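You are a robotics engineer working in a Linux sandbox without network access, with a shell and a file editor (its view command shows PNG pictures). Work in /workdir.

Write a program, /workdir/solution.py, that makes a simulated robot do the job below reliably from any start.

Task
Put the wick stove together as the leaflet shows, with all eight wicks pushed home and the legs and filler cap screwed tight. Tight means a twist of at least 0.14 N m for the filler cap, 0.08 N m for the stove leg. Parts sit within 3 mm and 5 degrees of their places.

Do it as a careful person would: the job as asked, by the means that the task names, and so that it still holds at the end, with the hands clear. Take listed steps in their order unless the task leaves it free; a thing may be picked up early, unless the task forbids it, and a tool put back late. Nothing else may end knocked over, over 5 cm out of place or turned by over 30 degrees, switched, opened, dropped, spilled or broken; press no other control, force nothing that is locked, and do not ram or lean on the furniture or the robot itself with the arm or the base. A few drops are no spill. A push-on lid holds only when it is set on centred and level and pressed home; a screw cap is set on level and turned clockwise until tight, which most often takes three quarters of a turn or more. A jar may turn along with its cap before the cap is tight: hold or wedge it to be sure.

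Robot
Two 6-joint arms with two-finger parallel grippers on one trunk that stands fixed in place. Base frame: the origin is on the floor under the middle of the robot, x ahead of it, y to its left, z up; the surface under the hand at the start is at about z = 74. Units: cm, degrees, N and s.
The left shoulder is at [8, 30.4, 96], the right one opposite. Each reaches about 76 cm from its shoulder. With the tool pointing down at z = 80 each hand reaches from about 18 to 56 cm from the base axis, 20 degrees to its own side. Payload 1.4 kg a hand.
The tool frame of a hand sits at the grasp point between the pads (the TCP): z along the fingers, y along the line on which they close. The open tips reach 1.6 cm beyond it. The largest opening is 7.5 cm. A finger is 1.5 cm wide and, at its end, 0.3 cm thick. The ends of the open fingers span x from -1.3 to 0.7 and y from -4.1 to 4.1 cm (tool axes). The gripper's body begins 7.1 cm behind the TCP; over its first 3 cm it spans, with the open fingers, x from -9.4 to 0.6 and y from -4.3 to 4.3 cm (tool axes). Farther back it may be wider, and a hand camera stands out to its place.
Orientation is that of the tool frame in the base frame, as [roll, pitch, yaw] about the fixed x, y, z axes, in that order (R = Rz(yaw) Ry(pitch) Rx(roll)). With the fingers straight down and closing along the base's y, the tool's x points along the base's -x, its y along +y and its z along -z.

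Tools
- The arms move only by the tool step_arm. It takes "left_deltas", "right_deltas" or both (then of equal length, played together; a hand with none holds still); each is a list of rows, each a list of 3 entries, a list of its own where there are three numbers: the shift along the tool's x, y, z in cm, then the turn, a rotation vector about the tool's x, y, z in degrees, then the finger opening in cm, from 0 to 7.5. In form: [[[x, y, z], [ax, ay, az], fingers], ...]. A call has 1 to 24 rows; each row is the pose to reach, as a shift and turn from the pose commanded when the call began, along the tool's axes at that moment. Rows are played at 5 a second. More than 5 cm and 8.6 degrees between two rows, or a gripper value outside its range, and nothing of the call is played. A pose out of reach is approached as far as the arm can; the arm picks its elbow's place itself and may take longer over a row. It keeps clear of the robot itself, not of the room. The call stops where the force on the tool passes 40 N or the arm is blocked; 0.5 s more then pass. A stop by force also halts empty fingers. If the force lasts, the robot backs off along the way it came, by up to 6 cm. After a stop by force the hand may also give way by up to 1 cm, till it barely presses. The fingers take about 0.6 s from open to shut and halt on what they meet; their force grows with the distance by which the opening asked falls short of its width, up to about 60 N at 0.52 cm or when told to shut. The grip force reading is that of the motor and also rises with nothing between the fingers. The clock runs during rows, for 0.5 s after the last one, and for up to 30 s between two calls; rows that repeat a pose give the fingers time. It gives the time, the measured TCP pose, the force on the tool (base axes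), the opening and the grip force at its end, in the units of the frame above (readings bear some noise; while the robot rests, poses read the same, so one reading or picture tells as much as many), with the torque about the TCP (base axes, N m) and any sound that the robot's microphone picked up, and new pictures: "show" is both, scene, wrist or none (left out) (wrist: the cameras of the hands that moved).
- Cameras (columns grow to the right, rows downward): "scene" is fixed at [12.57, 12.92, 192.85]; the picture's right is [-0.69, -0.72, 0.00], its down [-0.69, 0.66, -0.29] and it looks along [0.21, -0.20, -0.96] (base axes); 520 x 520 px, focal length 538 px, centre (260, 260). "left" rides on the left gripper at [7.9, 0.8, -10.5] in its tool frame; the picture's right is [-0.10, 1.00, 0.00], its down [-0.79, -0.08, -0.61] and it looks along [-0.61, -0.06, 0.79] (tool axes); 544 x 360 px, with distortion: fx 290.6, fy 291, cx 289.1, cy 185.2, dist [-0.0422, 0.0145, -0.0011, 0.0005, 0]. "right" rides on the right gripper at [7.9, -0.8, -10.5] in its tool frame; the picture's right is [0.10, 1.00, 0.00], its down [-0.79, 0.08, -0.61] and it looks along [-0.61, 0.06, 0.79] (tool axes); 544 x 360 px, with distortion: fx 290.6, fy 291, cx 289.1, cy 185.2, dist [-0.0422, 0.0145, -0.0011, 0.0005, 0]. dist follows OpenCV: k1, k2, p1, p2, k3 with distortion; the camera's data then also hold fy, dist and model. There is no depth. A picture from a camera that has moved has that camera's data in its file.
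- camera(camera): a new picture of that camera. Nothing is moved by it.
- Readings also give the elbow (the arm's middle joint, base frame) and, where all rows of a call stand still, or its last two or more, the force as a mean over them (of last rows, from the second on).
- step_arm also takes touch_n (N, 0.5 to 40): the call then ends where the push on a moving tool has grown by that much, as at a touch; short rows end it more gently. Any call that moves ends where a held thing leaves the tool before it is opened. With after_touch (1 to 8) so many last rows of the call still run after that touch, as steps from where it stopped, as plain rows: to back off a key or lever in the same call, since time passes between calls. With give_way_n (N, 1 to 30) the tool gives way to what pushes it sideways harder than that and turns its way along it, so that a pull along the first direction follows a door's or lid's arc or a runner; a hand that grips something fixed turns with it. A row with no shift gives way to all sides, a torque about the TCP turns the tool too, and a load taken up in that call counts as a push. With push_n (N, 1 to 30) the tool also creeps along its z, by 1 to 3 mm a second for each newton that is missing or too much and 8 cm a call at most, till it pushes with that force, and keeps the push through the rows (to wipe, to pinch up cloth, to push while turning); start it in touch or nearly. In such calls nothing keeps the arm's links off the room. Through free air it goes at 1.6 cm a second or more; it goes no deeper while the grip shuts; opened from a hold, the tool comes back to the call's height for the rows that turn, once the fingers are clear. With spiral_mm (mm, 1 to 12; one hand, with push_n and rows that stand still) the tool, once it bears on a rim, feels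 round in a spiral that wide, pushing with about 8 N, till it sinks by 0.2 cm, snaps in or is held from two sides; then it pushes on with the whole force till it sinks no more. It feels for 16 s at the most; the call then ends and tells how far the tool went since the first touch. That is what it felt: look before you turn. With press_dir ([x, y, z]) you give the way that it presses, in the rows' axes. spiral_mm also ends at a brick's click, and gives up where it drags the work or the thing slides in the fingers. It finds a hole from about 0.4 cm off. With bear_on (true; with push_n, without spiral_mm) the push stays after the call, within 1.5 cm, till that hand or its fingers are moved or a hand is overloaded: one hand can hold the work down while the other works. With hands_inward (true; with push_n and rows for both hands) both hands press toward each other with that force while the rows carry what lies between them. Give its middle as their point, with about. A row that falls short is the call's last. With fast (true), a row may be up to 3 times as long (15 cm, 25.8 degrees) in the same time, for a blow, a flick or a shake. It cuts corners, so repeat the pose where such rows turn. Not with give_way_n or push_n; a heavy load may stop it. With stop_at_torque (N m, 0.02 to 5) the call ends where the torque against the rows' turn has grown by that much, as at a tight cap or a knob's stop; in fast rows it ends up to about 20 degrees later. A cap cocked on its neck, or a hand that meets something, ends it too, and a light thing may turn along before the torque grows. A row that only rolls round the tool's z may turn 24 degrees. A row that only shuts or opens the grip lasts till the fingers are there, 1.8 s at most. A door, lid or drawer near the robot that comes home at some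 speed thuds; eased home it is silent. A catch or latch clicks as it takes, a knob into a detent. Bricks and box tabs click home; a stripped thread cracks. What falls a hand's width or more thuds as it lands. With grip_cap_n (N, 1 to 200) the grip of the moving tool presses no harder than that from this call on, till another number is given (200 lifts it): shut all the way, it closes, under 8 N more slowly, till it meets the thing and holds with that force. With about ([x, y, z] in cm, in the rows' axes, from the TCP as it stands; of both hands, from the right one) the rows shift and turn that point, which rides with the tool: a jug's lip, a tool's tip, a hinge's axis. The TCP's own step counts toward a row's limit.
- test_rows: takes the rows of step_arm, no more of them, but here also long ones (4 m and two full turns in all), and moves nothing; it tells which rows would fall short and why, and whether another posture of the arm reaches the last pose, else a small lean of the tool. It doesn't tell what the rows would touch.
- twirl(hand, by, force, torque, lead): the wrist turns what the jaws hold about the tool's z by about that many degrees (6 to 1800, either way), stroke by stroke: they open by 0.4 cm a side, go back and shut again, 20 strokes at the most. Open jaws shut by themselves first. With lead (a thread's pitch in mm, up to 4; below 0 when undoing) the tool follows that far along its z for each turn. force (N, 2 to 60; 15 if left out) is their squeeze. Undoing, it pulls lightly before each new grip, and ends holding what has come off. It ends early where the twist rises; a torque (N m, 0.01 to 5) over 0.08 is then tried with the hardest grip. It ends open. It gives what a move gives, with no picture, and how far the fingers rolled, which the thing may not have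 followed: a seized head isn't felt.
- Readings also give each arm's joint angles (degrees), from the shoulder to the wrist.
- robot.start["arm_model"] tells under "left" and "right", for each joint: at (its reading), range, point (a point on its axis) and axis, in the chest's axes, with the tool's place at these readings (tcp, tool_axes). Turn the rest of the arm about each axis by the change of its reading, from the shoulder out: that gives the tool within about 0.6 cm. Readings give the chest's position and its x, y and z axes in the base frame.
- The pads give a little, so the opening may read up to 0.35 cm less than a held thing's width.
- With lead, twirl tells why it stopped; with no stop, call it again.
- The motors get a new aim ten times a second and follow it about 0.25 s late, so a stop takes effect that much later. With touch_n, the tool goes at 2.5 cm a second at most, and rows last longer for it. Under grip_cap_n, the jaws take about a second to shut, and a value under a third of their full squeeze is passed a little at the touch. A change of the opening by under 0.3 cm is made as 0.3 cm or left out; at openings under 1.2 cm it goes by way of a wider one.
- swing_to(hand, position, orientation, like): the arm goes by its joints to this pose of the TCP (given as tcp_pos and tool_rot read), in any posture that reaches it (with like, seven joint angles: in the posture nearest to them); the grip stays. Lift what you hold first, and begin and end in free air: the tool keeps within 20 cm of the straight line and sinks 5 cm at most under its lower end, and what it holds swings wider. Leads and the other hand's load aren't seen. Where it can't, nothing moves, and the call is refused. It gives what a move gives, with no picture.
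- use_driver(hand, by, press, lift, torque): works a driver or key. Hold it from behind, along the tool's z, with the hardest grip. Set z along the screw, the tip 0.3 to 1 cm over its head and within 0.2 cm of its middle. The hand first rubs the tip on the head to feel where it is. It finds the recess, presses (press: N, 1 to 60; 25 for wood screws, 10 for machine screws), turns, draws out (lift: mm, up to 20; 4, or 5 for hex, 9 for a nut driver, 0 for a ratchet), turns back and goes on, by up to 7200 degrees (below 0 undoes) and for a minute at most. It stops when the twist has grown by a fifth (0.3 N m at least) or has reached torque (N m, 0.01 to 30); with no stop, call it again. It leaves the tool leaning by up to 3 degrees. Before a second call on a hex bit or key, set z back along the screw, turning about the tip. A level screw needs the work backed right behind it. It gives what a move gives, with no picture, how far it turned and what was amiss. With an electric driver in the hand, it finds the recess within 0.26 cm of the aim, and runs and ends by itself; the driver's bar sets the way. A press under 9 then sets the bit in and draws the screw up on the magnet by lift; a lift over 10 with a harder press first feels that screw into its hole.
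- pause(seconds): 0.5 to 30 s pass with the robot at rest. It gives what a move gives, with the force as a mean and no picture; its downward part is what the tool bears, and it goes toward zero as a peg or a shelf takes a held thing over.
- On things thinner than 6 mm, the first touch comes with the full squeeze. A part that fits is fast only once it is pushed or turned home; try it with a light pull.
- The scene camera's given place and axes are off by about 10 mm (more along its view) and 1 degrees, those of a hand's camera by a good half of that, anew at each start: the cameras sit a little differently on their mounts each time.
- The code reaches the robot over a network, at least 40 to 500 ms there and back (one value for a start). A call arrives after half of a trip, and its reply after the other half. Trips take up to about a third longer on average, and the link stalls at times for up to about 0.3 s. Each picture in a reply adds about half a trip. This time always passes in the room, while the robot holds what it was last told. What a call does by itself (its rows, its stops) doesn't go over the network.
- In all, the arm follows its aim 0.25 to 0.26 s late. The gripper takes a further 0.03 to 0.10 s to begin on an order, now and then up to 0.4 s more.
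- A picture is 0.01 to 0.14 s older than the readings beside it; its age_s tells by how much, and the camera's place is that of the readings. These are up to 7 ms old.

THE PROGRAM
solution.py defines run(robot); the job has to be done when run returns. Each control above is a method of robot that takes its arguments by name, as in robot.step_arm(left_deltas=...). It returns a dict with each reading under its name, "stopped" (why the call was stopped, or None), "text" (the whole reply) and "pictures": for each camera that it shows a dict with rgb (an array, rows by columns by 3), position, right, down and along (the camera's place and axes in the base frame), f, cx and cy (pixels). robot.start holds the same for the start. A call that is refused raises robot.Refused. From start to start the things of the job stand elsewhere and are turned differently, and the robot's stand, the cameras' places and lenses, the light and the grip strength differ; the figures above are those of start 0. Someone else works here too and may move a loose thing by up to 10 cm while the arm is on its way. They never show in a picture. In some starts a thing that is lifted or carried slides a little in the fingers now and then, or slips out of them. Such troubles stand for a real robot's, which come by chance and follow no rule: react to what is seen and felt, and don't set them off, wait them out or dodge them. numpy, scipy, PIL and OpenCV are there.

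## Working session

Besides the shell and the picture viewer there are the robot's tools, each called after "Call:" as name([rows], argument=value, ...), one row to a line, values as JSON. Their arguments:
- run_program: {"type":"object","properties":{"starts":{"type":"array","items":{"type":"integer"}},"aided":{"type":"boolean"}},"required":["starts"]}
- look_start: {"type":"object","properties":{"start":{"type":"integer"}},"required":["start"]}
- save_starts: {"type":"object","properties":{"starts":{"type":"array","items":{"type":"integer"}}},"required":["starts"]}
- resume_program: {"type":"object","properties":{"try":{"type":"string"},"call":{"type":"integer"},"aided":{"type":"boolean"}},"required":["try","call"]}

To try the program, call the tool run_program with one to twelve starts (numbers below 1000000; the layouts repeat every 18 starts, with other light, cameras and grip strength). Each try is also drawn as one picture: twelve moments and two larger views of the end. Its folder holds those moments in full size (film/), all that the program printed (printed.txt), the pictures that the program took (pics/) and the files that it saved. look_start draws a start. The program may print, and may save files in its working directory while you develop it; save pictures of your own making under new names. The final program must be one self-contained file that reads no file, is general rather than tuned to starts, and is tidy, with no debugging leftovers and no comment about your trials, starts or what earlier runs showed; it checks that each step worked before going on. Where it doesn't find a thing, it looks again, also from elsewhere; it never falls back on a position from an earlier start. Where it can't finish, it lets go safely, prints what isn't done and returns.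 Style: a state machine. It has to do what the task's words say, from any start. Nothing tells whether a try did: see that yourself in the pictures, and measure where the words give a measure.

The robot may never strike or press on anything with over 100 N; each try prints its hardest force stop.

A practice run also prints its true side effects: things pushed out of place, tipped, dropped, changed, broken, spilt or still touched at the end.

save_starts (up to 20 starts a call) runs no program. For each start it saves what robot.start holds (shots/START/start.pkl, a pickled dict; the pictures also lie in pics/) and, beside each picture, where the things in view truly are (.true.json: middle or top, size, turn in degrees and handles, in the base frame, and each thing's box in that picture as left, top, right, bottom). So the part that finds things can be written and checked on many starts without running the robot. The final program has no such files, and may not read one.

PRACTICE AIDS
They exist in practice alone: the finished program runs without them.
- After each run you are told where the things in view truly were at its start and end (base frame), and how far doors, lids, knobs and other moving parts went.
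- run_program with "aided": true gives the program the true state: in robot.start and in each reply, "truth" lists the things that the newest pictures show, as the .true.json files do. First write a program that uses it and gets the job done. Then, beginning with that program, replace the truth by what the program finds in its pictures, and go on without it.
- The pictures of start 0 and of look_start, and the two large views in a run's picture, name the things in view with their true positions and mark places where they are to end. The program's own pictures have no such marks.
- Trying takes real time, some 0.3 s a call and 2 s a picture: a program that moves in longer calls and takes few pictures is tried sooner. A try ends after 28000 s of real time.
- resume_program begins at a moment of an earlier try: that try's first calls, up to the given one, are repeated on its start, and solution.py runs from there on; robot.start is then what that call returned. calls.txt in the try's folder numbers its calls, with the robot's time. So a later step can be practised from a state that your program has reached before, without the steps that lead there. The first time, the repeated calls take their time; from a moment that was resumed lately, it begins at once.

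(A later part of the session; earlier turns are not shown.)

Call:
run_program(starts=[1,2,3,4,7,8,9,10], aided=true)

```text
start 1: the program ran to its end; ended at 1007 s after 510 calls; force stops 0; side effects: stove cap on the floor; picture: runs/029_start1/film.png
truly, at the start (base frame, cm): stove tank middle [47.5, 8.9, 79.0], turned -85.0 degrees; cotton wick middle [35.5, -8.7, 80.2], turned -90.0 degrees; cotton wick middle [35.5, -12.2, 80.2], turned -90.0 degrees; cotton wick middle [35.5, -15.7, 80.2], turned -90.0 degrees; cotton wick middle [35.5, -19.2, 80.2], turned -90.0 degrees; cotton wick middle [35.5, -22.7, 80.2], turned -90.0 degrees; cotton wick middle [35.5, -26.2, 80.2], turned -90.0 degrees; cotton wick middle [35.5, -29.7, 80.2], turned -90.0 degrees; cotton wick middle [35.5, -33.2, 80.2], turned -90.0 degrees; narrow pierced sleeve middle [44.5, -10.0, 78.5], turned -90.0 degrees; flame spreader middle [44.5, -19.0, 76.3], turned -90.0 degrees; wide pierced sleeve middle [55.4, -11.3, 79.9], turned 148.0 degrees; burner casing middle [62.9, -35.1, 80.9], turned -132.0 degrees; top ring middle [54.5, 35.5, 77.0], turned -90.0 degrees; pan rest middle [62.4, -0.6, 75.5], turned 69.0 degrees; pan rest middle [61.7, -21.4, 76.5], turned 19.0 degrees
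truly, at the end (base frame, cm): stove tank middle [47.5, 8.9, 79.0], turned -85.0 degrees; cotton wick middle [35.5, -8.7, 80.2], turned -90.0 degrees; cotton wick middle [35.5, -12.2, 80.2], turned -90.0 degrees; cotton wick middle [35.5, -15.7, 80.2], turned -90.0 degrees; cotton wick middle [35.5, -19.2, 80.2], turned -90.0 degrees; cotton wick middle [35.5, -22.7, 80.2], turned -90.0 degrees; cotton wick middle [35.5, -26.2, 80.2], turned -90.0 degrees; cotton wick middle [35.5, -29.7, 80.2], turned -90.0 degrees; cotton wick middle [35.5, -33.2, 80.2], turned -90.0 degrees; narrow pierced sleeve middle [47.5, 8.9, 84.9], turned -75.0 degrees; flame spreader middle [47.5, 8.8, 89.0], turned -27.0 degrees; wide pierced sleeve middle [47.5, 8.9, 85.3], turned 163.0 degrees; burner casing middle [101.4, -13.4, 79.6], turned -127.0 degrees; top ring middle [54.5, 35.5, 77.0], turned -90.0 degrees; pan rest middle [62.4, -0.6, 75.5], turned 69.0 degrees; pan rest middle [61.7, -21.4, 76.5], turned 19.0 degrees
carry: the filler cap slipped out of the fingers
recover: no filler cap is to be found
fetch: no filler cap is to be found
fetch: no filler cap is to be found
carry: the narrow sleeve slipped out of the fingers
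carry: the flame spreader slipped out of the fingers
carry: the wide sleeve slipped out of the fingers
carry: the casing slipped out of the fingers
recover: no casing is to be found
fetch: no casing is to be found
fetch: no casing is to be found
The stove is put together.

start 2: the program ran to its end; ended at 1327 s after 835 calls; force stops 0; side effects: none; picture: runs/029_start2/film.png
truly, at the start (base frame, cm): stove tank middle [39.8, 8.9, 79.0], turned -99.0 degrees; cotton wick middle [30.1, -10.7, 80.2], turned -89.0 degrees; cotton wick middle [30.2, -14.2, 80.2], turned -89.0 degrees; cotton wick middle [30.2, -17.7, 80.2], turned -89.0 degrees; cotton wick middle [30.3, -21.1, 80.2], turned -89.0 degrees; cotton wick middle [30.4, -24.6, 80.2], turned -89.0 degrees; cotton wick middle [30.4, -28.1, 80.2], turned -89.0 degrees; cotton wick middle [30.5, -31.6, 80.2], turned -89.0 degrees; cotton wick middle [30.6, -35.1, 80.2], turned -89.0 degrees; narrow pierced sleeve middle [35.6, -12.2, 78.5], turned -62.0 degrees; flame spreader middle [39.3, -20.7, 76.3], turned -89.0 degrees; wide pierced sleeve middle [50.4, -15.0, 79.9], turned 100.0 degrees; burner casing middle [53.5, -29.4, 81.2], turned -89.0 degrees; top ring middle [49.5, 35.5, 77.0], turned -90.0 degrees; pan rest middle [26.5, -11.7, 75.5], turned -65.0 degrees; pan rest middle [62.9, -21.4, 74.4], turned -80.0 degrees
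truly, at the end (base frame, cm): stove tank middle [39.8, 8.9, 79.0], turned -99.0 degrees; cotton wick middle [30.1, -10.7, 80.2], turned -89.0 degrees; cotton wick middle [30.2, -14.2, 80.2], turned -89.0 degrees; cotton wick middle [30.2, -17.6, 80.2], turned -89.0 degrees; cotton wick middle [30.3, -21.1, 80.2], turned -89.0 degrees; cotton wick middle [30.4, -24.6, 80.2], turned -88.0 degrees; cotton wick middle [30.4, -28.1, 80.2], turned -89.0 degrees; cotton wick middle [30.5, -31.6, 80.2], turned -89.0 degrees; cotton wick middle [30.4, -35.0, 80.2], turned -99.0 degrees; narrow pierced sleeve middle [39.8, 8.9, 84.9], turned -27.0 degrees; flame spreader middle [39.9, 8.8, 89.0], turned -112.0 degrees; wide pierced sleeve middle [39.8, 9.0, 85.3], turned 112.0 degrees; burner casing middle [39.9, 8.9, 85.7], turned 153.0 degrees; top ring middle [49.5, 35.5, 77.0], turned -90.0 degrees; pan rest middle [26.5, -11.7, 75.5], turned -65.0 degrees; pan rest middle [62.9, -21.4, 74.4], turned -80.0 degrees
carry: the filler cap slipped out of the fingers
insert: the filler cap does not go in
insert: the filler cap does not go in
insert: the filler cap does not go in
carry: the narrow sleeve slipped out of the fingers
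carry: the flame spreader slipped out of the fingers
carry: the wide sleeve slipped out of the fingers
carry: the casing slipped out of the fingers
carry: the casing slipped out of the fingers
The stove is put together.

start 3: the program ran to its end; ended at 1285 s after 781 calls; force stops 0; side effects: none; picture: runs/029_start3/film.png
truly, at the start (base frame, cm): stove tank middle [48.8, 4.1, 79.0], turned -89.0 degrees; cotton wick middle [35.5, -13.8, 80.2], turned -90.0 degrees; cotton wick middle [35.5, -17.3, 80.2], turned -90.0 degrees; cotton wick middle [35.5, -20.8, 80.2], turned -90.0 degrees; cotton wick middle [35.5, -24.3, 80.2], turned -90.0 degrees; cotton wick middle [35.5, -27.8, 80.2], turned -90.0 degrees; cotton wick middle [35.5, -31.3, 80.2], turned -90.0 degrees; cotton wick middle [35.5, -34.8, 80.2], turned -90.0 degrees; cotton wick middle [35.5, -38.3, 80.2], turned -90.0 degrees; narrow pierced sleeve middle [44.1, -11.7, 78.5], turned -105.0 degrees; flame spreader middle [44.5, -24.0, 76.3], turned -90.0 degrees; wide pierced sleeve middle [58.0, -17.5, 79.9], turned -90.0 degrees; burner casing middle [56.7, -39.1, 81.2], turned -40.0 degrees; top ring middle [52.6, 29.7, 77.0], turned -92.0 degrees; pan rest middle [34.9, -42.7, 75.5], turned 148.0 degrees; pan rest middle [35.9, -6.9, 74.4], turned -129.0 degrees
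truly, at the end (base frame, cm): stove tank middle [48.8, 4.1, 79.0], turned -89.0 degrees; cotton wick middle [35.5, -13.7, 80.2], turned -90.0 degrees; cotton wick middle [35.5, -17.2, 80.2], turned -90.0 degrees; cotton wick middle [35.5, -20.7, 80.2], turned -90.0 degrees; cotton wick middle [35.5, -24.2, 80.2], turned -90.0 degrees; cotton wick middle [35.5, -27.7, 80.2], turned -90.0 degrees; cotton wick middle [35.5, -31.2, 80.2], turned -90.0 degrees; cotton wick middle [35.5, -34.7, 80.2], turned -90.0 degrees; cotton wick middle [35.5, -38.2, 80.2], turned -90.0 degrees; narrow pierced sleeve middle [39.2, -21.7, 77.6], turned 0.0 degrees; flame spreader middle [44.5, -24.3, 76.3], turned -90.0 degrees; wide pierced sleeve middle [48.9, 4.1, 85.3], turned -54.0 degrees; burner casing middle [48.8, 4.2, 85.7], turned -4.0 degrees; top ring middle [52.6, 29.7, 77.0], turned -92.0 degrees; pan rest middle [34.9, -42.7, 75.5], turned 148.0 degrees; pan rest middle [35.9, -6.9, 74.4], turned -129.0 degrees
carry: the filler cap slipped out of the fingers
insert: the filler cap does not go in
insert: the filler cap does not go in
insert: the filler cap does not go in
carry: the narrow sleeve slipped out of the fingers
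fetch: no hand can bring the narrow sleeve to its place
fetch: no hand can bring the narrow sleeve to its place
fetch: no hand can bring the narrow sleeve to its place
carry: the wide sleeve slipped out of the fingers
carry: the casing slipped out of the fingers
The stove is put together.

start 4: the program ran to its end; ended at 1472 s after 597 calls; force stops 0; side effects: stove cap on the floor; picture: runs/029_start4/film.png
truly, at the start (base frame, cm): stove tank middle [41.7, 13.3, 79.0], turned -86.0 degrees; cotton wick middle [25.5, -3.7, 80.2], turned -90.0 degrees; cotton wick middle [25.5, -7.2, 80.2], turned -90.0 degrees; cotton wick middle [25.5, -10.7, 80.2], turned -90.0 degrees; cotton wick middle [25.5, -14.2, 80.2], turned -90.0 degrees; cotton wick middle [25.5, -17.7, 80.2], turned -90.0 degrees; cotton wick middle [25.5, -21.2, 80.2], turned -90.0 degrees; cotton wick middle [25.5, -24.7, 80.2], turned -90.0 degrees; cotton wick middle [25.5, -28.2, 80.2], turned -90.0 degrees; narrow pierced sleeve middle [31.7, -3.6, 78.5], turned -117.0 degrees; flame spreader middle [34.5, -14.0, 76.3], turned -90.0 degrees; wide pierced sleeve middle [51.3, -11.0, 79.9], turned 86.0 degrees; burner casing middle [57.0, -28.4, 80.9], turned 122.0 degrees; top ring middle [42.7, 41.8, 77.0], turned -92.0 degrees; pan rest middle [35.9, -33.8, 75.5], turned -12.0 degrees; pan rest middle [21.1, -19.8, 75.5], turned 14.0 degrees
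truly, at the end (base frame, cm): stove tank middle [41.7, 13.3, 79.0], turned -86.0 degrees; cotton wick middle [25.9, -3.6, 80.2], turned -90.0 degrees; cotton wick middle [25.8, -7.1, 80.2], turned -78.0 degrees; cotton wick middle [25.8, -10.6, 80.2], turned -90.0 degrees; cotton wick middle [25.8, -14.1, 80.2], turned -90.0 degrees; cotton wick middle [25.8, -17.6, 80.2], turned -90.0 degrees; cotton wick middle [25.8, -21.1, 80.2], turned -90.0 degrees; cotton wick middle [25.7, -24.6, 80.2], turned -90.0 degrees; cotton wick middle [25.7, -28.1, 80.2], turned -90.0 degrees; narrow pierced sleeve middle [33.2, -5.9, 77.6], turned 94.0 degrees; flame spreader middle [34.8, -14.0, 76.3], turned -90.0 degrees; wide pierced sleeve middle [62.9, -14.7, 78.3], turned 69.0 degrees; burner casing middle [41.7, 13.4, 85.7], turned 173.0 degrees; top ring middle [42.7, 41.8, 77.0], turned -92.0 degrees; pan rest middle [35.9, -33.8, 75.5], turned -12.0 degrees; pan rest middle [21.1, -19.8, 75.5], turned 14.0 degrees
carry: the filler cap slipped out of the fingers
recover: no filler cap is to be found
fetch: no filler cap is to be found
fetch: no filler cap is to be found
carry: the narrow sleeve slipped out of the fingers
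recover: no narrow sleeve is to be found
pick_up: the fingers missed the narrow sleeve
recover: no narrow sleeve is to be found
carry: the wide sleeve slipped out of the fingers
recover: no wide sleeve is to be found
fetch: no wide sleeve is to be found
fetch: no wide sleeve is to be found
carry: the casing slipped out of the fingers
The stove is put together.

start 7: the program ran to its end; ended at 1610 s after 800 calls; force stops 0; side effects: none; picture: runs/029_start7/film.png
truly, at the start (base frame, cm): stove tank middle [49.2, 9.1, 79.0], turned -83.0 degrees; cotton wick middle [35.5, -8.8, 80.2], turned -90.0 degrees; cotton wick middle [35.5, -12.3, 80.2], turned -90.0 degrees; cotton wick middle [35.5, -15.8, 80.2], turned -90.0 degrees; cotton wick middle [35.5, -19.3, 80.2], turned -90.0 degrees; cotton wick middle [35.5, -22.8, 80.2], turned -90.0 degrees; cotton wick middle [35.5, -26.3, 80.2], turned -90.0 degrees; cotton wick middle [35.5, -29.8, 80.2], turned -90.0 degrees; cotton wick middle [35.5, -33.3, 80.2], turned -90.0 degrees; narrow pierced sleeve middle [47.2, -7.4, 78.5], turned 8.0 degrees; flame spreader middle [44.5, -19.0, 76.3], turned -90.0 degrees; wide pierced sleeve middle [58.7, -18.8, 79.9], turned -167.0 degrees; burner casing middle [59.1, -32.7, 81.2], turned 177.0 degrees; top ring middle [53.6, 35.8, 77.0], turned -88.0 degrees; pan rest middle [45.8, -37.9, 75.5], turned -81.0 degrees; pan rest middle [37.3, -39.1, 75.5], turned -173.0 degrees
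truly, at the end (base frame, cm): stove tank middle [49.2, 9.1, 79.0], turned -83.0 degrees; cotton wick middle [35.5, -8.8, 80.2], turned -90.0 degrees; cotton wick middle [35.5, -12.3, 80.2], turned -90.0 degrees; cotton wick middle [35.5, -15.8, 80.2], turned -90.0 degrees; cotton wick middle [35.5, -19.3, 80.2], turned -90.0 degrees; cotton wick middle [35.5, -22.8, 80.2], turned -90.0 degrees; cotton wick middle [35.5, -26.3, 80.2], turned -90.0 degrees; cotton wick middle [35.5, -29.8, 80.2], turned -90.0 degrees; cotton wick middle [35.5, -33.3, 80.2], turned -90.0 degrees; flame spreader middle [49.3, 9.2, 89.0], turned -37.0 degrees; wide pierced sleeve middle [49.2, 9.2, 85.3], turned -146.0 degrees; burner casing middle [49.2, 9.2, 85.7], turned -106.0 degrees; top ring middle [53.6, 35.8, 77.0], turned -88.0 degrees; pan rest middle [45.8, -37.9, 75.5], turned -81.0 degrees; pan rest middle [37.3, -39.1, 75.5], turned -173.0 degrees; pan rest middle [37.5, -3.4, 74.4], turned 5.0 degrees
carry: the filler cap slipped out of the fingers
recover: no filler cap is to be found
fetch: no filler cap is to be found
fetch: no filler cap is to be found
carry: the narrow sleeve slipped out of the fingers
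insert: the narrow sleeve does not go in
insert: the narrow sleeve does not go in
carry: the flame spreader slipped out of the fingers
carry: the wide sleeve slipped out of the fingers
carry: the casing slipped out of the fingers
The stove is put together.

start 8: the program ran to its end; ended at 1009 s after 405 calls; force stops 0; side effects: none; picture: runs/029_start8/film.png
truly, at the start (base frame, cm): stove tank middle [41.9, 20.8, 79.0], turned -91.0 degrees; cotton wick middle [25.5, 1.2, 80.2], turned -90.0 degrees; cotton wick middle [25.5, -2.3, 80.2], turned -90.0 degrees; cotton wick middle [25.5, -5.8, 80.2], turned -90.0 degrees; cotton wick middle [25.5, -9.3, 80.2], turned -90.0 degrees; cotton wick middle [25.5, -12.8, 80.2], turned -90.0 degrees; cotton wick middle [25.5, -16.3, 80.2], turned -90.0 degrees; cotton wick middle [25.5, -19.8, 80.2], turned -90.0 degrees; cotton wick middle [25.5, -23.3, 80.2], turned -90.0 degrees; narrow pierced sleeve middle [23.5, 12.7, 77.5], turned 177.0 degrees; flame spreader middle [34.5, -9.0, 76.3], turned -90.0 degrees; wide pierced sleeve middle [50.6, -9.7, 79.9], turned 14.0 degrees; burner casing middle [48.4, -23.5, 81.2], turned -164.0 degrees; top ring middle [44.5, 45.5, 77.0], turned -90.0 degrees; pan rest middle [28.5, -20.5, 76.5], turned -87.0 degrees; pan rest middle [32.8, -30.7, 75.5], turned -7.0 degrees
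truly, at the end (base frame, cm): stove tank middle [41.9, 20.8, 79.0], turned -91.0 degrees; cotton wick middle [25.5, 1.3, 80.2], turned -90.0 degrees; cotton wick middle [25.5, -2.2, 80.2], turned -90.0 degrees; cotton wick middle [25.5, -5.7, 80.2], turned -90.0 degrees; cotton wick middle [25.5, -9.2, 80.2], turned -90.0 degrees; cotton wick middle [25.5, -12.7, 80.2], turned -90.0 degrees; cotton wick middle [25.5, -16.2, 80.2], turned -90.0 degrees; cotton wick middle [25.5, -19.7, 80.2], turned -90.0 degrees; cotton wick middle [25.5, -23.2, 80.2], turned -90.0 degrees; narrow pierced sleeve middle [41.9, 20.7, 84.9], turned 150.0 degrees; flame spreader middle [41.9, 20.7, 89.0], turned -2.0 degrees; wide pierced sleeve middle [42.0, 20.7, 85.3], turned 70.0 degrees; burner casing middle [41.9, 20.8, 85.7], turned -49.0 degrees; top ring middle [44.5, 45.5, 77.0], turned -90.0 degrees; pan rest middle [28.5, -20.5, 76.5], turned -87.0 degrees; pan rest middle [32.8, -30.7, 75.5], turned -7.0 degrees
carry: the filler cap slipped out of the fingers
fetch: no hand can bring the filler cap to its place
fetch: no hand can bring the filler cap to its place
fetch: no hand can bring the filler cap to its place
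carry: the narrow sleeve slipped out of the fingers
carry: the flame spreader slipped out of the fingers
carry: the wide sleeve slipped out of the fingers
carry: the casing slipped out of the fingers
The stove is put together.

start 9: the program ran to its end; ended at 867 s after 447 calls; force stops 0; side effects: stove cap on the floor; picture: runs/029_start9/film.png
truly, at the start (base frame, cm): stove tank middle [47.7, -2.9, 79.0], turned -88.0 degrees; cotton wick middle [35.5, -18.8, 80.2], turned -90.0 degrees; cotton wick middle [35.5, -22.3, 80.2], turned -90.0 degrees; cotton wick middle [35.5, -25.8, 80.2], turned -90.0 degrees; cotton wick middle [35.5, -29.3, 80.2], turned -90.0 degrees; cotton wick middle [35.5, -32.8, 80.2], turned -90.0 degrees; cotton wick middle [35.5, -36.3, 80.2], turned -90.0 degrees; cotton wick middle [35.5, -39.8, 80.2], turned -90.0 degrees; cotton wick middle [35.5, -43.3, 80.2], turned -90.0 degrees; narrow pierced sleeve middle [44.5, -20.0, 78.5], turned -90.0 degrees; flame spreader middle [44.5, -29.0, 76.3], turned -90.0 degrees; wide pierced sleeve middle [53.7, -24.3, 79.9], turned 178.0 degrees; burner casing middle [63.3, -39.5, 81.2], turned 131.0 degrees; top ring middle [53.2, 27.5, 77.0], turned -88.0 degrees; pan rest middle [46.1, -48.8, 75.5], turned -89.0 degrees; pan rest middle [29.9, -37.5, 75.5], turned 96.0 degrees
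truly, at the end (base frame, cm): stove tank middle [47.7, -2.9, 79.0], turned -88.0 degrees; cotton wick middle [35.5, -18.8, 80.2], turned -90.0 degrees; cotton wick middle [35.5, -22.3, 80.2], turned -90.0 degrees; cotton wick middle [35.5, -25.8, 80.2], turned -90.0 degrees; cotton wick middle [35.5, -29.3, 80.2], turned -90.0 degrees; cotton wick middle [35.5, -32.8, 80.2], turned -90.0 degrees; cotton wick middle [35.5, -36.3, 80.2], turned -90.0 degrees; cotton wick middle [35.5, -39.8, 80.2], turned -90.0 degrees; cotton wick middle [35.5, -43.3, 80.2], turned -90.0 degrees; narrow pierced sleeve middle [47.6, -2.9, 84.9], turned -118.0 degrees; flame spreader middle [47.6, -2.9, 89.0], turned -132.0 degrees; wide pierced sleeve middle [47.7, -2.9, 85.3], turned -168.0 degrees; burner casing middle [47.7, -2.9, 85.7], turned 174.0 degrees; top ring middle [53.2, 27.5, 77.0], turned -88.0 degrees; pan rest middle [46.1, -48.8, 75.5], turned -89.0 degrees; pan rest middle [29.9, -37.5, 75.5], turned 96.0 degrees
carry: the filler cap slipped out of the fingers
recover: no filler cap is to be found
fetch: no filler cap is to be found
fetch: no filler cap is to be found
carry: the narrow sleeve slipped out of the fingers
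carry: the flame spreader slipped out of the fingers
carry: the wide sleeve slipped out of the fingers
carry: the casing slipped out of the fingers
The stove is put together.

start 10: the program ran to its end; ended at 1484 s after 874 calls; force stops 0; side effects: none; picture: runs/029_start10/film.png
truly, at the start (base frame, cm): stove tank middle [39.8, 8.5, 79.0], turned -95.0 degrees; cotton wick middle [25.5, -8.8, 80.2], turned -90.0 degrees; cotton wick middle [25.5, -12.3, 80.2], turned -90.0 degrees; cotton wick middle [25.5, -15.8, 80.2], turned -90.0 degrees; cotton wick middle [25.5, -19.3, 80.2], turned -90.0 degrees; cotton wick middle [25.5, -22.8, 80.2], turned -90.0 degrees; cotton wick middle [25.5, -26.3, 80.2], turned -90.0 degrees; cotton wick middle [25.5, -29.8, 80.2], turned -90.0 degrees; cotton wick middle [25.5, -33.3, 80.2], turned -90.0 degrees; narrow pierced sleeve middle [30.2, -11.5, 78.5], turned -171.0 degrees; flame spreader middle [34.5, -19.0, 76.3], turned -90.0 degrees; wide pierced sleeve middle [51.1, -15.8, 79.9], turned 77.0 degrees; burner casing middle [37.0, -32.2, 81.2], turned -77.0 degrees; top ring middle [43.7, 36.4, 77.0], turned -92.0 degrees; pan rest middle [24.4, -1.3, 75.5], turned 5.0 degrees; pan rest middle [20.3, -31.3, 75.5], turned 71.0 degrees
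truly, at the end (base frame, cm): stove tank middle [39.8, 8.4, 79.0], turned -95.0 degrees; cotton wick middle [25.5, -8.7, 80.2], turned -90.0 degrees; cotton wick middle [25.5, -12.2, 80.2], turned -90.0 degrees; cotton wick middle [25.5, -15.7, 80.2], turned -90.0 degrees; cotton wick middle [25.5, -19.2, 80.2], turned -90.0 degrees; cotton wick middle [25.5, -22.7, 80.2], turned -90.0 degrees; cotton wick middle [25.5, -26.2, 80.2], turned -90.0 degrees; cotton wick middle [25.5, -29.7, 80.2], turned -90.0 degrees; cotton wick middle [25.5, -33.2, 80.2], turned -90.0 degrees; narrow pierced sleeve middle [39.9, 8.4, 84.9], turned -163.0 degrees; flame spreader middle [39.9, 8.5, 89.0], turned -51.0 degrees; wide pierced sleeve middle [39.9, 8.4, 85.3], turned 88.0 degrees; burner casing middle [39.8, 8.4, 85.7], turned 16.0 degrees; top ring middle [43.7, 36.4, 77.0], turned -92.0 degrees; pan rest middle [24.4, -1.3, 75.5], turned 5.0 degrees; pan rest middle [20.3, -31.3, 75.5], turned 71.0 degrees
carry: the filler cap slipped out of the fingers
insert: the filler cap does not go in
insert: the filler cap does not go in
insert: the filler cap does not go in
carry: the narrow sleeve slipped out of the fingers
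carry: the flame spreader slipped out of the fingers
carry: the wide sleeve slipped out of the fingers
carry: the casing slipped out of the fingers
The stove is put together.
```

```bash
cd /workdir; for s in 1 2 3 4 7 8 9 10; do echo "== $s"; grep -E "^-- recover|BEARS|PLAN|TROUBLE (SK|EXC)|  TRUE" runs/029_start$s/log.txt | sed -E 's/^-- recover/R/; s/\(array\(//; s/ +/ /g; s/BEARS/B/; s/PLAN [a-z ]*/P/; s/([0-9]\.[0-9])[0-9]+/\1/g' | awk '!(/^ ?B False/ && ++n>3) {if($0!=p) printf "%s%s", (/^R/?"\n":" |"), $0; p=$0} /^R/{n=0}' | cut -c1-330; echo; done
```

```text
== 1
 | P[31.9 26.8 74.0] 12s left 20 3.0 11.5 
R filler cap  |!! TROUBLE SKIPPED | P[ 44.4 -11.3 75.0] 3s left 30 5.2 2.0 
R narrow sleeve [ -2.1, -18.6, -6.5 ]), 0) | B True [ 47.0 -11.3 78.4] 1 [] | P[ 47.1 -11.2 74.9] 3s left 40 5.2 3.0  | TRUE [ 0. , 0. , -0.1]), 0) | P[ 44.1 -20.3 74.9] 2s left 50 1.3 5.9 
R flame spreader [ -6.3, -28.0, -12.9]), 0) | B True [ 43.1 -20.9 76.2] 0 [] | P[ 43.1 -20.9 74.9] 1s left 50 1.3 6.4  | TRUE [-0.0, -0.1 , -0.2]), 0) | P[ 55.2 -13.0 75.0] 3s right 40 0.2 6.8 
R wide sleeve [ 11.2, -19.1, -5.4]), 0) | B True [ 60.3 -11.2 79.7] 0 [] | P[ 60.3 -11.2 74.8] 8s right 40 0.2 6.8  | TRUE [ 0. , 0. , -0.0]), 0) | P[ 61.7 -36.5 74.4] 9s right 50 0.2 7.3 
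R casing [ 34.8 , -46.3, -6.2 ]), 90)
R casing [ 51.7, -26.9, -6.2 ]), 90) |!! TROUBLE SKIPPED

== 2
 | P[34.1 52.9 74.0] 5s left 20 3.0 9.5 
R filler cap  | B True [47.5 55.3 74.6] 0 [] | P[47.5 55.3 73.8] 3s left 20 3.0 7.5 
R filler cap  | P[46.7 -3.2 74. ] 5s right 20 3.0 10.0  |!! TROUBLE SKIPPED | P[ 35. -12.1 74.9] 4s right 30 5.2 2.1 
R narrow sleeve [ 3.0, -21.5, -6.5 ]), 0) | B True [ 38.7 -12.9 78.4] 1 [] | P[ 38.7 -12.9 74.9] 2s right 30 5.2 2.1  | TRUE [ 0. , 0. , -0.1]), 0) | P[ 38.6 -20.9 74.9] 4s right 30 1.3 5.1 
R flame spreader [ 4.0, -28.0, -12.9]), 0) | B True [ 38.8 -19.3 76.2] 0 [] | P[ 38.8 -19.3 74.9] 2s right 30 1.3 5.0  | TRUE [ 0.1, -0.0, -0.2]), 0) | P[ 49.8 -14.9 74.9] 13s right 30 0.2 5.6 
R wide sleeve [ 19. , -21.4, -5.4]), 0) | B True [ 54.5 -15.4 79.8] 0 [] | P[ 54.5 -15.4 74.9] 6s right 30 0.2 5.6  | TRUE [-0.0, 0.1 , -0.0]), 0) | P[ 53.1 -29.5 74.9] 5s right 40 0.2 6.3 
R casing [ 7.9, -40.5, -4.3 ]), 81) | B True [ 40.6 -33.6 81.5] 100 [([41.3, -33.2, 81.5], 82)] | P[ 34.6 -35.1 82.7 ] 7s right 45L 0.2 17.8 
R casing [ 3.0, -40.2, -4.7 ]), 90) | B True [ 35.9 -31.7 81.3] 90 [([36.5, -31.3, 81.1], 90)] | P[ 35.6 -25.5 81.3] 12s right 40 0.2 7.9  | TRUE [ 0.1 , 0.0, -0.1 ]), 0)

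== 3
 | P[35.1 47.3 74.1] 13s left 20 3.0 9.2 
R filler cap  | B True [47.2 56.9 75.1] 0 [] | P[47.2 56.9 74.3] 5s left 30 3.0 5.4 
R filler cap [0.4, 0.1, 1.3]), 179)
R filler cap [ 0.4, -0.0, 1.3]), 178) | P[35.1 10.2 74. ] 9s right 30 3.0 7.7  |!! TROUBLE SKIPPED | P[ 43.4 -12.4 75.1] 3s left 30 5.2 2.0 
R narrow sleeve [-10.0, -25.6, -7.4 ]), 90) | B True [ 38.4 -22.2 77.4] 90 [([39.2, -21.7, 77.6], 90)]
R narrow sleeve [-10.0, -25.6, -7.4 ]), 90) | B True [ 38.4 -22.2 77.5] 90 [([39.2, -21.7, 77.6], 90)]
R narrow sleeve [-10.0, -25.6, -7.4 ]), 90) | B True [ 38.4 -22.2 77.5] 90 [([39.2, -21.7, 77.6], 90)] |!! TROUBLE SKIPPED | P[ 57.2 -18.6 75.0] 5s right 40 0.2 3.0 
R wide sleeve [ 9.5, -18.8, -5.4]), 0) | B True [ 57.9 -15.7 79.8] 0 [] | B True [ 38.4 -22.3 77.5] 90 [([39.2, -21.7, 77.6], 90)] | P[ 57.9 -15.7 74.9] 4s right 40 0.2 3.0  | TRUE [ 0.1 , -0. , -0.0]), 0) | P[ 55.5 -40.3 74.9] 4s right 40 0.2 6.5 
R casing [ 2.1, -38.7, -4.6 ]), 0) | B True [ 49.8 -34.4 81.2] 1 [] | P[ 49.7 -34.5 74.9] 4s right 40 0.2 6.5  | TRUE [ 0. , 0.1, -0.1]), 0)

== 4
 | P[22.5 3.4 74.0] 31s left -10 3.0 27.3 
R filler cap  |!! TROUBLE SKIPPED | P[31.7 -3.8 75.0] 2s left 10 5.2 0.6 
R narrow sleeve [-12.7 , -18.2, -7.4 ]), 90) | B False [29.7 -5.5 78.1] 0 [([30.3, -5.8, 77.6], 90)] | B False [30.1 -4.9 77.9] 0 [([30.3, -5.8, 77.6], 90)] | B False [34.9 -0.9 90.6] 0 [([30.3, -5.8, 77.6], 90)]
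R narrow sleeve [-12.7 , -18.2, -7.4 ]), 90) | B True [27.7 -6.4 78.6] 1 [([30.3, -5.8, 77.6], 90)] | P[27.7 -6.4 75.1] 2s left 10 5.2 3.4 
R narrow sleeve [-12.5, -18.3, -7.4 ]), 90) | B False [25.7 -6.6 78.6] 2 [([33.2, -5.9, 77.6], 90)] | B False [26.7 -7.5 78.1] 2 [([33.2, -5.9, 77.6], 90)] | B False [27.7 -7.0 77.4] 16 [([33.2, -5.9, 77.6], 90)] |!! TROUBLE SKIPPED | P[ 51.6 -11.5 74.9] 6s left 40 0.2 3.1 
R wide sleeve [ 17.7, -33.0, -7.0]), 90) | B False [ 50.7 -11.9 92.7] 1 [([61.7, -18.4, 78.3], 90)] | B False [ 52.6 -13.7 92.9] 2 [([61.7, -18.4, 78.3], 90)] | B False [ 55.5 -13.1 81.5] 0 [([61.7, -18.4, 78.3], 90)]
R wide sleeve [ 17.7, -33.0, -7.0]), 90) |!! TROUBLE SKIPPED | P[ 56.4 -27.9 74.2] 3s right 50 0.2 4.1 
R casing [ 10.4 , -39.0, -4.6 ]), 0) | B True [ 54.8 -25.1 81.0] 0 [] | P[ 54.9 -25.1 74.7] 2s right 50 0.2 4.0  | TRUE [ 0.0, 0.1 , -0.1 ]), 0)

== 7
 | P[30.7 7.2 74. ] 6s left 30 3.0 9.6 
R filler cap  |!! TROUBLE SKIPPED | P[46.7 -8.4 74.9] 5s left 30 5.2 2.0 
R narrow sleeve [ -0.3, -16.5, -6.5 ]), 0) | B True [50.3 -8.4 78.4] 0 [] | P[50.3 -8.4 74.9] 2s left 40 5.2 3.0 
R narrow sleeve [ 0.5 , -0.0, 3. ]), 0)
R narrow sleeve [0.5, 0.1, 2.9 ]), 0) | P[ 48.4 -13.1 75. ] 4s left 50 5.2 4.0  | TRUE [ 0. , -0. , -0.1]), 0) | P[ 43.7 -20.2 74.9] 1s left 40 1.3 6.2 
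R flame spreader [ -9.1, -29.3 , -12.9]), 0) | B True [ 42.8 -21.9 76.1] 0 [] | P[ 42.8 -21.9 74.8] 3s right 40 1.3 7.7  | TRUE [ 0.1, 0.0, -0.2]), 0) | P[ 57.9 -19.9 74.9] 4s right 50 0.2 7.1 
R wide sleeve [ -0.7, -27.2, -5.4]), 0) | B False [ 51.3 -19.0 89.3] 1 [] | B True [ 51.0 -19.2 79.9 ] 1 [] | P[ 51.1 -19.2 75. ] 3s right 50 0.2 7.7  | TRUE [ 0.0, 0.1 , -0.0]), 0) | P[ 58.2 -33.9 74.9] 5s right 50 0.2 7.3 
R casing [ 7.1, -50.6, -5. ]), 6) | B True [ 61.4 -41.8 80.6 ] 4 [] | P[ 61.5 -41.4 74.3] 3s right 50 0.2 7.3  | TRUE [ 0.0, 0.1 , -0.1 ]), 0)

== 8
 | P[20.3 35.5 74.0] 7s left -20 3.0 33.2 [31.9 8.4 74. ] | P[31.9 8.4 74. ] 3s left 20 3.0 9.5 
R filler cap  | B True [29.7 17.8 75.2 ] 0 []
R filler cap  | B True [29.8 17.8 75.2] 0 []
R filler cap  | B True [29.8 17.9 75.2] 0 [] |!! TROUBLE SKIPPED | P[23.3 12.5 74.1 ] 2s left 10 5.2 1.2 
R narrow sleeve [-18.7, -11.2, -7.5 ]), 0) | B True [22.7 9.6 77.9 ] 0 [] | B True [29.7 17.8 75.2] 0 [] | P[22.6 9.6 74.4 ] 1s left 10 5.2 1.7  | TRUE [ 0. , 0. , -0.1]), 0) | P[34.4 -8.7 74.9] 1s left 10 1.3 2.4 
R flame spreader [ -7.1, -31.5, -12.9]), 0) | B True [ 34.0 -10.1 76.3] 0 [] | P[ 34.0 -10.1 75.0] 2s left 10 1.3 2.8  | TRUE [ 0. , -0.1 , -0.2]), 0) | P[50.6 -9.3 75.0] 4s left 40 0.2 6.0 
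R wide sleeve [ 9.5, -23.2, -5.4]), 0) | B True [50.7 -2.5 79.7] 1 [] | P[50.7 -2.6 74.8] 7s left 30 0.2 4.9  | TRUE [ 0.1 , -0.1 , -0.0]), 0) | P[ 48.4 -23.4 74.9] 7s left 60 0.2 8.4 
R casing [ 8.6 , -57.0, -6.2 ]), 90) | B True [ 49.7 -36.5 79.2] 90 [([49.8, -36.4, 79.6], 90)] | P[ 49.2 -30.2 79.3] 9s right 60 0.2 11.6  | TRUE [ 0. , 0. , -0.1]), 0)

== 9
 | P[31.1 -4.4 74.1 ] 15s right 30 3.0 9.1 
R filler cap  |!! TROUBLE SKIPPED | P[ 45. -19.3 74.9] 2s right 30 5.2 2.0 
R narrow sleeve [ -4.0, -12.5, -6.6 ]), 20) | B True [ 44.2 -14.2 78.4] 0 [] | P[ 44.2 -14.3 74.9] 3s right 20 5.2 2.5  | TRUE [ 0. , 0. , -0.1]), 0) | P[ 45.1 -28.5 75.0] 2s right 30 1.3 5.5 
R flame spreader [ -4.3, -27.6, -12.9]), 0) | B True [ 44.8 -30.0 76.2] 0 [] | P[ 44.8 -30.0 74.9] 2s right 20 1.3 5.3  | TRUE [-0.1 , 0. , -0.2]), 0) | P[ 54.2 -23.5 75.0] 4s right 30 0.2 4.9 
R wide sleeve [ 3.1, -14.2, -5.4]), 0) | B True [ 51.4 -16.3 80.0] 1 [] | P[ 51.5 -16.3 75.1] 9s right 30 0.2 4.9  | TRUE [ 0. , 0. , -0.0]), 0) | P[ 64.0 -38.8 74.6] 7s right 40 0.2 6.3 
R casing [ 11.3 , -40.3, -4.6 ]), 0) | B True [ 60.7 -42.1 80.8] 1 [] | P[ 60.8 -42.2 74.5] 4s right 30 0.2 6.2  | TRUE [ 0. , 0. , -0.1]), 0)

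== 10
 | P[22.6 22.0 74.0] 28s left -10 3.0 26.0 
R filler cap  | B True [30.3 23.5 75.9] 0 [] | P[30.3 23.5 75.1] 4s left 20 3.0 8.1 
R filler cap  | P[27.4 14.7 74. ] 6s left 30 3.0 10.4  |!! TROUBLE SKIPPED | P[ 29.9 -11.9 75.0] 2s left 10 5.2 2.0 
R narrow sleeve [ -6.4, -23.4, -6.5 ]), 0) | B True [ 31.0 -14.6 78.3] 0 [] | P[ 31.0 -14.6 74.8] 5s right 20 5.2 3.3  | TRUE [ 0.1 , 0.0, -0.1 ]), 0) | P[ 34.1 -19.6 74.9] 3s left 30 1.3 5.0 
R flame spreader [ -2.4, -28.7, -12.9]), 0) | B True [ 34.3 -20.5 76.1] 0 [] | P[ 34.3 -20.5 74.8] 3s left 30 1.3 5.1  | TRUE [ 0.0, 0.1, -0.2]), 0) | P[ 50.7 -16.6 74.9] 9s right 30 0.2 5.1 
R wide sleeve [ 15.4, -25.2, -5.4]), 0) | B True [ 52.3 -19.4 79.5] 0 [] | P[ 52.3 -19.4 74.6] 7s right 30 0.2 5.1  | TRUE [ 0.1 , 0.0, -0.0]), 0) | P[ 36.2 -32.9 74.9] 4s right 40 0.2 6.3 
R casing [ 2.9, -55.9, -5.5 ]), 1) | B True [ 36.5 -48.9 80.0] 3 [] | P[ 36.3 -49.1 73.8] 6s right 40 0.2 6.3  | TRUE [-0. , 0. , -0.1]), 0)
```

```bash
cd /workdir && L=runs/029_start7/log.txt; a=$(grep -n "^-- insert narrow" $L | head -1 | cut -d: -f1); sed -n "$a,$((a+75))p" $L | grep -E "fit|OFF|PECK" | cut -c1-110; cat dev/mfits.py
```

```text
   PECK
   fit101 tank [223] a=0.86 n=191 d=-0.11,-0.04,0.02 r=-0.5,-0.1,0.2
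   fit102 tank [224] a=0.86 n=572 d=0.04,-0.05,0.02 r=0.2,0.1,0.1
   fit103 narrow sleeve [223, 224] a=0.82 n=190 d=-0.18,-0.03,0.09 r=-0.9,0.1,-0.0
   fit104 narrow sleeve [223, 224] a=0.83 n=192 d=0.29,-0.26,-0.01 r=-0.8,0.2,-0.0
   fit105 narrow sleeve [223, 224] a=0.82 n=189 d=-0.66,0.21,0.20 r=-0.9,0.1,0.0
   fit106 narrow sleeve [223, 224] a=0.46 n=172 d=-0.31,-0.21,0.06 r=-0.5,0.8,0.0
   fit107 narrow sleeve [223, 224] a=0.47 n=199 d=0.27,0.06,0.07 r=-0.4,-1.4,0.0
   OFF [0.26 1.1  0.57]
   fit108 tank [228] a=0.88 n=207 d=-0.16,-0.09,0.03 r=-0.6,0.1,0.1
   fit109 tank [229] a=0.85 n=572 d=0.03,-0.06,0.03 r=0.2,0.1,0.1
   fit110 narrow sleeve [228, 229] a=0.82 n=187 d=-0.16,-0.03,0.09 r=-0.8,0.1,-0.0
   fit111 narrow sleeve [228, 229] a=0.81 n=186 d=0.33,-0.27,-0.02 r=-0.9,-0.0,-0.0
   fit112 narrow sleeve [228, 229] a=0.81 n=187 d=-0.64,0.21,0.19 r=-0.8,0.1,-0.0
   fit113 narrow sleeve [228, 229] a=0.47 n=171 d=-0.28,-0.22,0.05 r=-0.6,0.9,0.0
   fit114 narrow sleeve [228, 229] a=0.45 n=191 d=0.27,0.06,0.09 r=-0.4,-1.4,0.0
   OFF [ 0.08 -0.01  0.58]
   fit115 tank [232] a=0.85 n=228 d=-0.10,0.03,-0.00 r=-0.6,0.0,0.2
   fit116 tank [233] a=0.87 n=524 d=0.03,-0.06,0.03 r=0.3,0.0,0.1
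   fit117 narrow sleeve [232, 233] a=0.80 n=177 d=-0.13,-0.03,0.09 r=-0.6,-0.0,-0.0
   fit118 narrow sleeve [232, 233] a=0.79 n=176 d=0.35,-0.27,-0.01 r=-0.6,-0.0,-0.0
   fit119 narrow sleeve [232, 233] a=0.80 n=178 d=-0.62,0.20,0.20 r=-0.6,-0.0,-0.0
   fit120 narrow sleeve [232, 233] a=0.46 n=167 d=-0.03,0.17,0.05 r=-0.1,0.5,-0.0
   fit121 narrow sleeve [232, 233] a=0.43 n=194 d=0.30,-0.08,0.09 r=-1.0,-1.5,0.0
   OFF [ 0.08 -0.01  0.35]
   PECK
   fit122 tank [235] a=0.79 n=294 d=-0.08,0.04,-0.04 r=-0.5,0.0,0.1
   fit123 tank [236] a=0.86 n=490 d=0.03,-0.06,0.03 r=0.2,0.0,0.1
   fit124 narrow sleeve [235, 236] a=0.73 n=176 d=-0.12,-0.03,0.09 r=-0.6,0.0,-0.0
   fit125 narrow sleeve [235, 236] a=0.75 n=175 d=0.36,-0.27,-0.01 r=-0.7,-0.1,-0.0
   fit126 narrow sleeve [235, 236] a=0.74 n=175 d=-0.60,0.21,0.20 r=-0.6,-0.0,-0.0
   fit127 narrow sleeve [235, 236] a=0.44 n=157 d=-0.05,0.16,0.05 r=-0.4,0.6,-0.0
   fit128 narrow sleeve [235, 236] a=0.42 n=190 d=-0.20,0.20,0.17 r=-0.8,-0.7,0.0
   OFF [0.07 0.19 0.47]
   fit129 tank [239] a=0.82 n=287 d=-0.14,0.03,-0.12 r=-0.4,0.1,0.1
   fit130 tank [240] a=0.85 n=470 d=0.03,-0.08,0.04 r=0.2,0.0,0.1
   fit131 narrow sleeve [239, 240] a=0.81 n=180 d=-0.10,-0.03,0.09 r=-0.7,-0.4,-0.0
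   fit132 narrow sleeve [239, 240] a=0.82 n=180 d=0.38,-0.27,0.01 r=-0.7,-0.5,-0.0
   fit133 narrow sleeve [239, 240] a=0.80 n=180 d=-0.59,0.21,0.18 r=-0.7,-0.4,-0.0
   fit134 narrow sleeve [239, 240] a=0.53 n=166 d=-0.27,-0.18,0.03 r=-0.2,0.6,0.0
   fit135 narrow sleeve [239, 240] a=0.46 n=185 d=-0.19,0.21,0.16 r=-0.6,-0.8,0.0
   OFF [0.92 0.77 2.55]
   PECK
   fit136 tank [242] a=0.83 n=289 d=-0.06,-0.05,0.04 r=-0.6,-0.1,0.1
   fit137 tank [243] a=0.86 n=485 d=0.03,-0.07,0.03 r=0.2,0.0,0.1
   fit138 narrow sleeve [242, 243] a=0.76 n=173 d=-0.11,-0.03,0.10 r=-0.6,-0.2,-0.0
   fit139 narrow sleeve [242, 243] a=0.76 n=174 d=0.37,-0.27,-0.01 r=-0.7,-0.2,-0.0
   fit140 narrow sleeve [242, 243] a=0.77 n=175 d=-0.59,0.20,0.20 r=-0.6,-0.1,-0.0
   fit141 narrow sleeve [242, 243] a=0.43 n=175 d=0.04,-0.29,-0.01 r=-0.3,0.6,0.0
   fit142 narrow sleeve [242, 243] a=0.45 n=185 d=-0.24,0.22,0.17 r=-0.6,-0.8,0.0
   OFF [0.16 0.04 0.51]
   fit143 tank [246] a=0.80 n=285 d=-0.17,0.03,-0.10 r=-0.4,0.1,0.2
   fit144 tank [247] a=0.86 n=473 d=0.04,-0.07,0.02 r=0.2,0.1,0.1
   fit145 narrow sleeve [246, 247] a=0.81 n=174 d=-0.13,-0.02,0.11 r=-0.6,-0.2,-0.0
   fit146 narrow sleeve [246, 247] a=0.81 n=173 d=0.36,-0.26,0.02 r=-0.6,-0.2,-0.0
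   fit147 narrow sleeve [246, 247] a=0.81 n=177 d=-0.61,0.22,0.19 r=-0.6,-0.1,-0.0
   fit148 narrow sleeve [246, 247] a=0.56 n=172 d=0.37,-0.16,-0.02 r=-0.5,0.3,-0.0
   fit149 narrow sleeve [246, 247] a=0.47 n=191 d=-0.18,0.20,0.17 r=-0.7,-1.1,0.0
   OFF [0.87 0.77 1.99]
   PECK
   fit150 tank [249] a=0.81 n=289 d=-0.10,-0.04,0.03 r=-0.4,-0.0,0.2
   fit151 tank [250] a=0.87 n=487 d=0.03,-0.07,0.03 r=0.2,0.1,0.1
   fit152 narrow sleeve [249, 250] a=0.76 n=173 d=-0.12,-0.03,0.10 r=-0.6,0.1,-0.0
# mfits.py cols scale WxH run:idx[b] ... : logged fits of several runs -> /tmp/a.png  (suffix b = before, n = no overlay)
src=open('/workdir/dev/fits.py').read().split("if __name__")[0]; exec(src)
ims=[]; box=tuple(map(int,sys.argv[3].split('x'))); C={}
for a in sys.argv[4:]:
    run,a=a.split(':')
    if run not in C: C[run]=fits(run)
    F=C[run][int(a.rstrip('bn'))]; shots,b0,b1,oth=unpack(run,F)
    for s in shots:
        B=b0 if a[-1]=='b' else b1; bx=box
        if a[-1]=='n':
            c=s.project(apply(B[0].T,B[0].shape.creases[:,:3])); c=(c.min(0)+c.max(0))/2; x0=int(np.clip(c[0]-box[0]/2,0,s.size[0]-box[0])); y0=int(np.clip(c[1]-box[1]/2,0,s.size[1]-box[1])); bx=(x0,y0,x0+box[0],y0+box[1]); B=[]
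        ims.append(draw(s,B,oth,sc=float(sys.argv[2]),box=bx,gamma=.8,label=f"{run}:{a} #{s.call[0]} {F['agreement']:.2f}"))
if os.path.exists('/tmp/a.png'): os.remove('/tmp/a.png')
tile(ims,int(sys.argv[1]))
```

```bash
cd /workdir && L=runs/029_start7/log.txt; a=$(grep -n "^-- insert narrow" $L | head -1 | cut -d: -f1); sed -n "$a,$((a+330))p" $L | grep -E "^#|OFF|PECK" | sed -E 's/ Mz.*//; s/ t[0-9]+ / /' | tr -s ' ' | tr '\n' ' ' | sed 's/PECK/\n/g' | cut -c1-330; python3 dev/mfits.py 2 3.5 240x150 29_7:139 29_7:132 29_7:139n
```

```text
 
  OFF [0.26 1.1 0.57] #225 l 3x 1.3cm 1d > 48.64,9.30,93.44 F 0,0,1 #226 l 6x 0.0cm 0d > 48.66,9.32,93.27 F 0,-0,0 #227 l 6x 0.2cm 1d > 48.73,9.24,93.40 F 0,0,-1  OFF [ 0.08 -0.01 0.58] #230 l 6x 0.0cm 0d > 48.78,9.21,93.44 F 2,-2,1 #231 l 9x 1.2cm 0d > 48.76,9.24,92.18 F -3,1,-1  OFF [ 0.08 -0.01 0.35] #234 l 4x 1.2cm 0d touch_
  OFF [0.07 0.19 0.47] #237 l 6x 0.1cm 0d > 48.83,9.35,91.01 F 1,-2,0 #238 l 9x 1.2cm 0d > 49.38,9.05,90.42 F -3,2,4  OFF [0.92 0.77 2.55] #241 l 2x 1.4cm 0d > 48.88,9.28,91.06 F -0,-0,-2  
  OFF [0.16 0.04 0.51] #244 l 6x 0.2cm 0d > 49.00,9.41,91.03 F 0,-0,-0 #245 l 9x 1.2cm 0d > 49.40,9.23,90.44 F 1,-1,6  OFF [0.87 0.77 1.99] #248 l 2x 1.4cm 0d > 48.98,9.37,91.15 F 1,-1,-3  
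  OFF [0.5 0.14 0.35] #251 l 2x 0.5cm 0d > 48.74,9.05,91.03 F 2,-0,-1  OFF [0.22 0.05 0.15] #254 l 2x 0.1cm 0d > 48.61,8.87,90.97 F 0,2,-0  OFF [ 0.03 -0.01 0.06] #257 l 6x 0.0cm 0d > 48.63,8.79,91.04 F -2,1,-1 #258 l 9x 1.2cm 0d > 49.11,8.55,90.45 F -4,2,5  OFF [0.95 0.83 2.23] #261 l 2x 1.4cm 0d > 48.69,8.81,91.12 F -1,0,-2  
  OFF [0.56 0.09 0.33] #264 l 2x 0.5cm 0d > 48.71,9.37,91.04 F 3,-2,-0  OFF [0.11 0.03 0.07] #267 l 6x 0.2cm 0d > 48.78,9.44,91.09 F 1,-1,0 #268 l 9x 1.2cm 0d > 49.25,9.27,90.42 F 0,-1,6  OFF [0.73 0.75 1.97] #271 l 2x 1.4cm 0d > 48.80,9.43,91.14 F -5,3,-2  
  OFF [0.36 0.22 0.42] #274 l 2x 0.5cm 0d > 48.90,9.09,91.01 F -2,1,0  OFF [0.21 0.05 0.38] #277 l 2x 0.1cm 0d > 48.87,8.89,91.10 F -0,0,1  OFF [0.13 0.12 0.57] #280 l 6x 0.0cm 0d > 48.87,8.82,91.00 F -1,1,-1 #281 l 9x 1.2cm 0d > 49.34,8.62,90.48 F -4,2,5  OFF [1.05 0.82 2.18] #284 l 2x 1.4cm 0d > 48.87,8.84,91.09 F 0,-1,-2  
  OFF [0.51 0.11 0.35] #287 l 2x 0.4cm 0d > 48.53,9.07,91.05 F 6,-4,-1  OFF [0.08 0.02 0.17] #290 l 6x 0.1cm 0d > 48.53,9.15,91.03 F 3,-2,-1 #291 l 9x 1.2cm 0d > 48.97,8.88,90.49 F -2,1,4  OFF [0.61 0.82 1.8 ] #294 l 2x 1.4cm 0d > 48.60,9.05,91.16 F -0,-0,-1  
  OFF [0.41 0.17 0.03] #297 l 2x 0.5cm 0d > 48.95,9.16,91.08 F -3,1,-1  OFF [0.18 0.11 0.27] #300 l 6x 0.1cm 0d > 49.06,9.22,91.05 F 1,-1,-1 #301 l 9x 1.2cm 0d > 49.54,9.04,90.43 F 0,-0,4  OFF [1.05 0.77 2.09] #304 l 2x 1.4cm 0d > 49.11,9.30,91.15 F -5,3,-3  
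  OFF [0.35 0.17 0.48] #307 l 2x 0.4cm 0d > 49.01,9.55,90.99 F 3,-2,-1  OFF [0.13 0. 0.13] #310 l 6x 0.1cm 0d > 49.05,9.68,91.00 F 0,-0,-1 #311 l 9x 1.2cm 0d > 49.53,9.44,90.49 F -4,2,6  OFF [1.01 0.86 1.95] #314 l 2x 1.4cm 0d > 49.05,9.63,91.14 F 0,0,-2  
  OFF [0.98 0.14 0.25] #317 l 3x 1.0cm 0d > 48.55,8.76,91.10 F 2,0,0  OFF [0.11 0.13 0.42] #320 l 6x 0.1cm 0d > 48.52,8.62,91.05 F -2,1,0 #321 l 9x 1.2cm 0d > 48.92,8.36,90.49 F 0,0,5  OFF [0.94 0.83 1.95] #324 l 2x 1.4cm 0d > 48.56,8.54,91.21 F 5,-3,-2  
  OFF [0.94 0.18 0.52] #327 l 2x 0.8cm 0d > 48.50,9.36,90.95 F 4,-2,-1  OFF [ 0.3 -0.05 0.15] #330 l 2x 0.2cm 0d > 48.56,9.58,90.96 F 3,-2,1  OFF [ 0.1 -0.05 0.13] #333 l 6x 0.0cm 0d > 48.60,9.63,91.02 F -2,-0,-1 #334 l 9x 1.2cm 0d > 49.12,9.37,90.48 F 2,-1,5 
```

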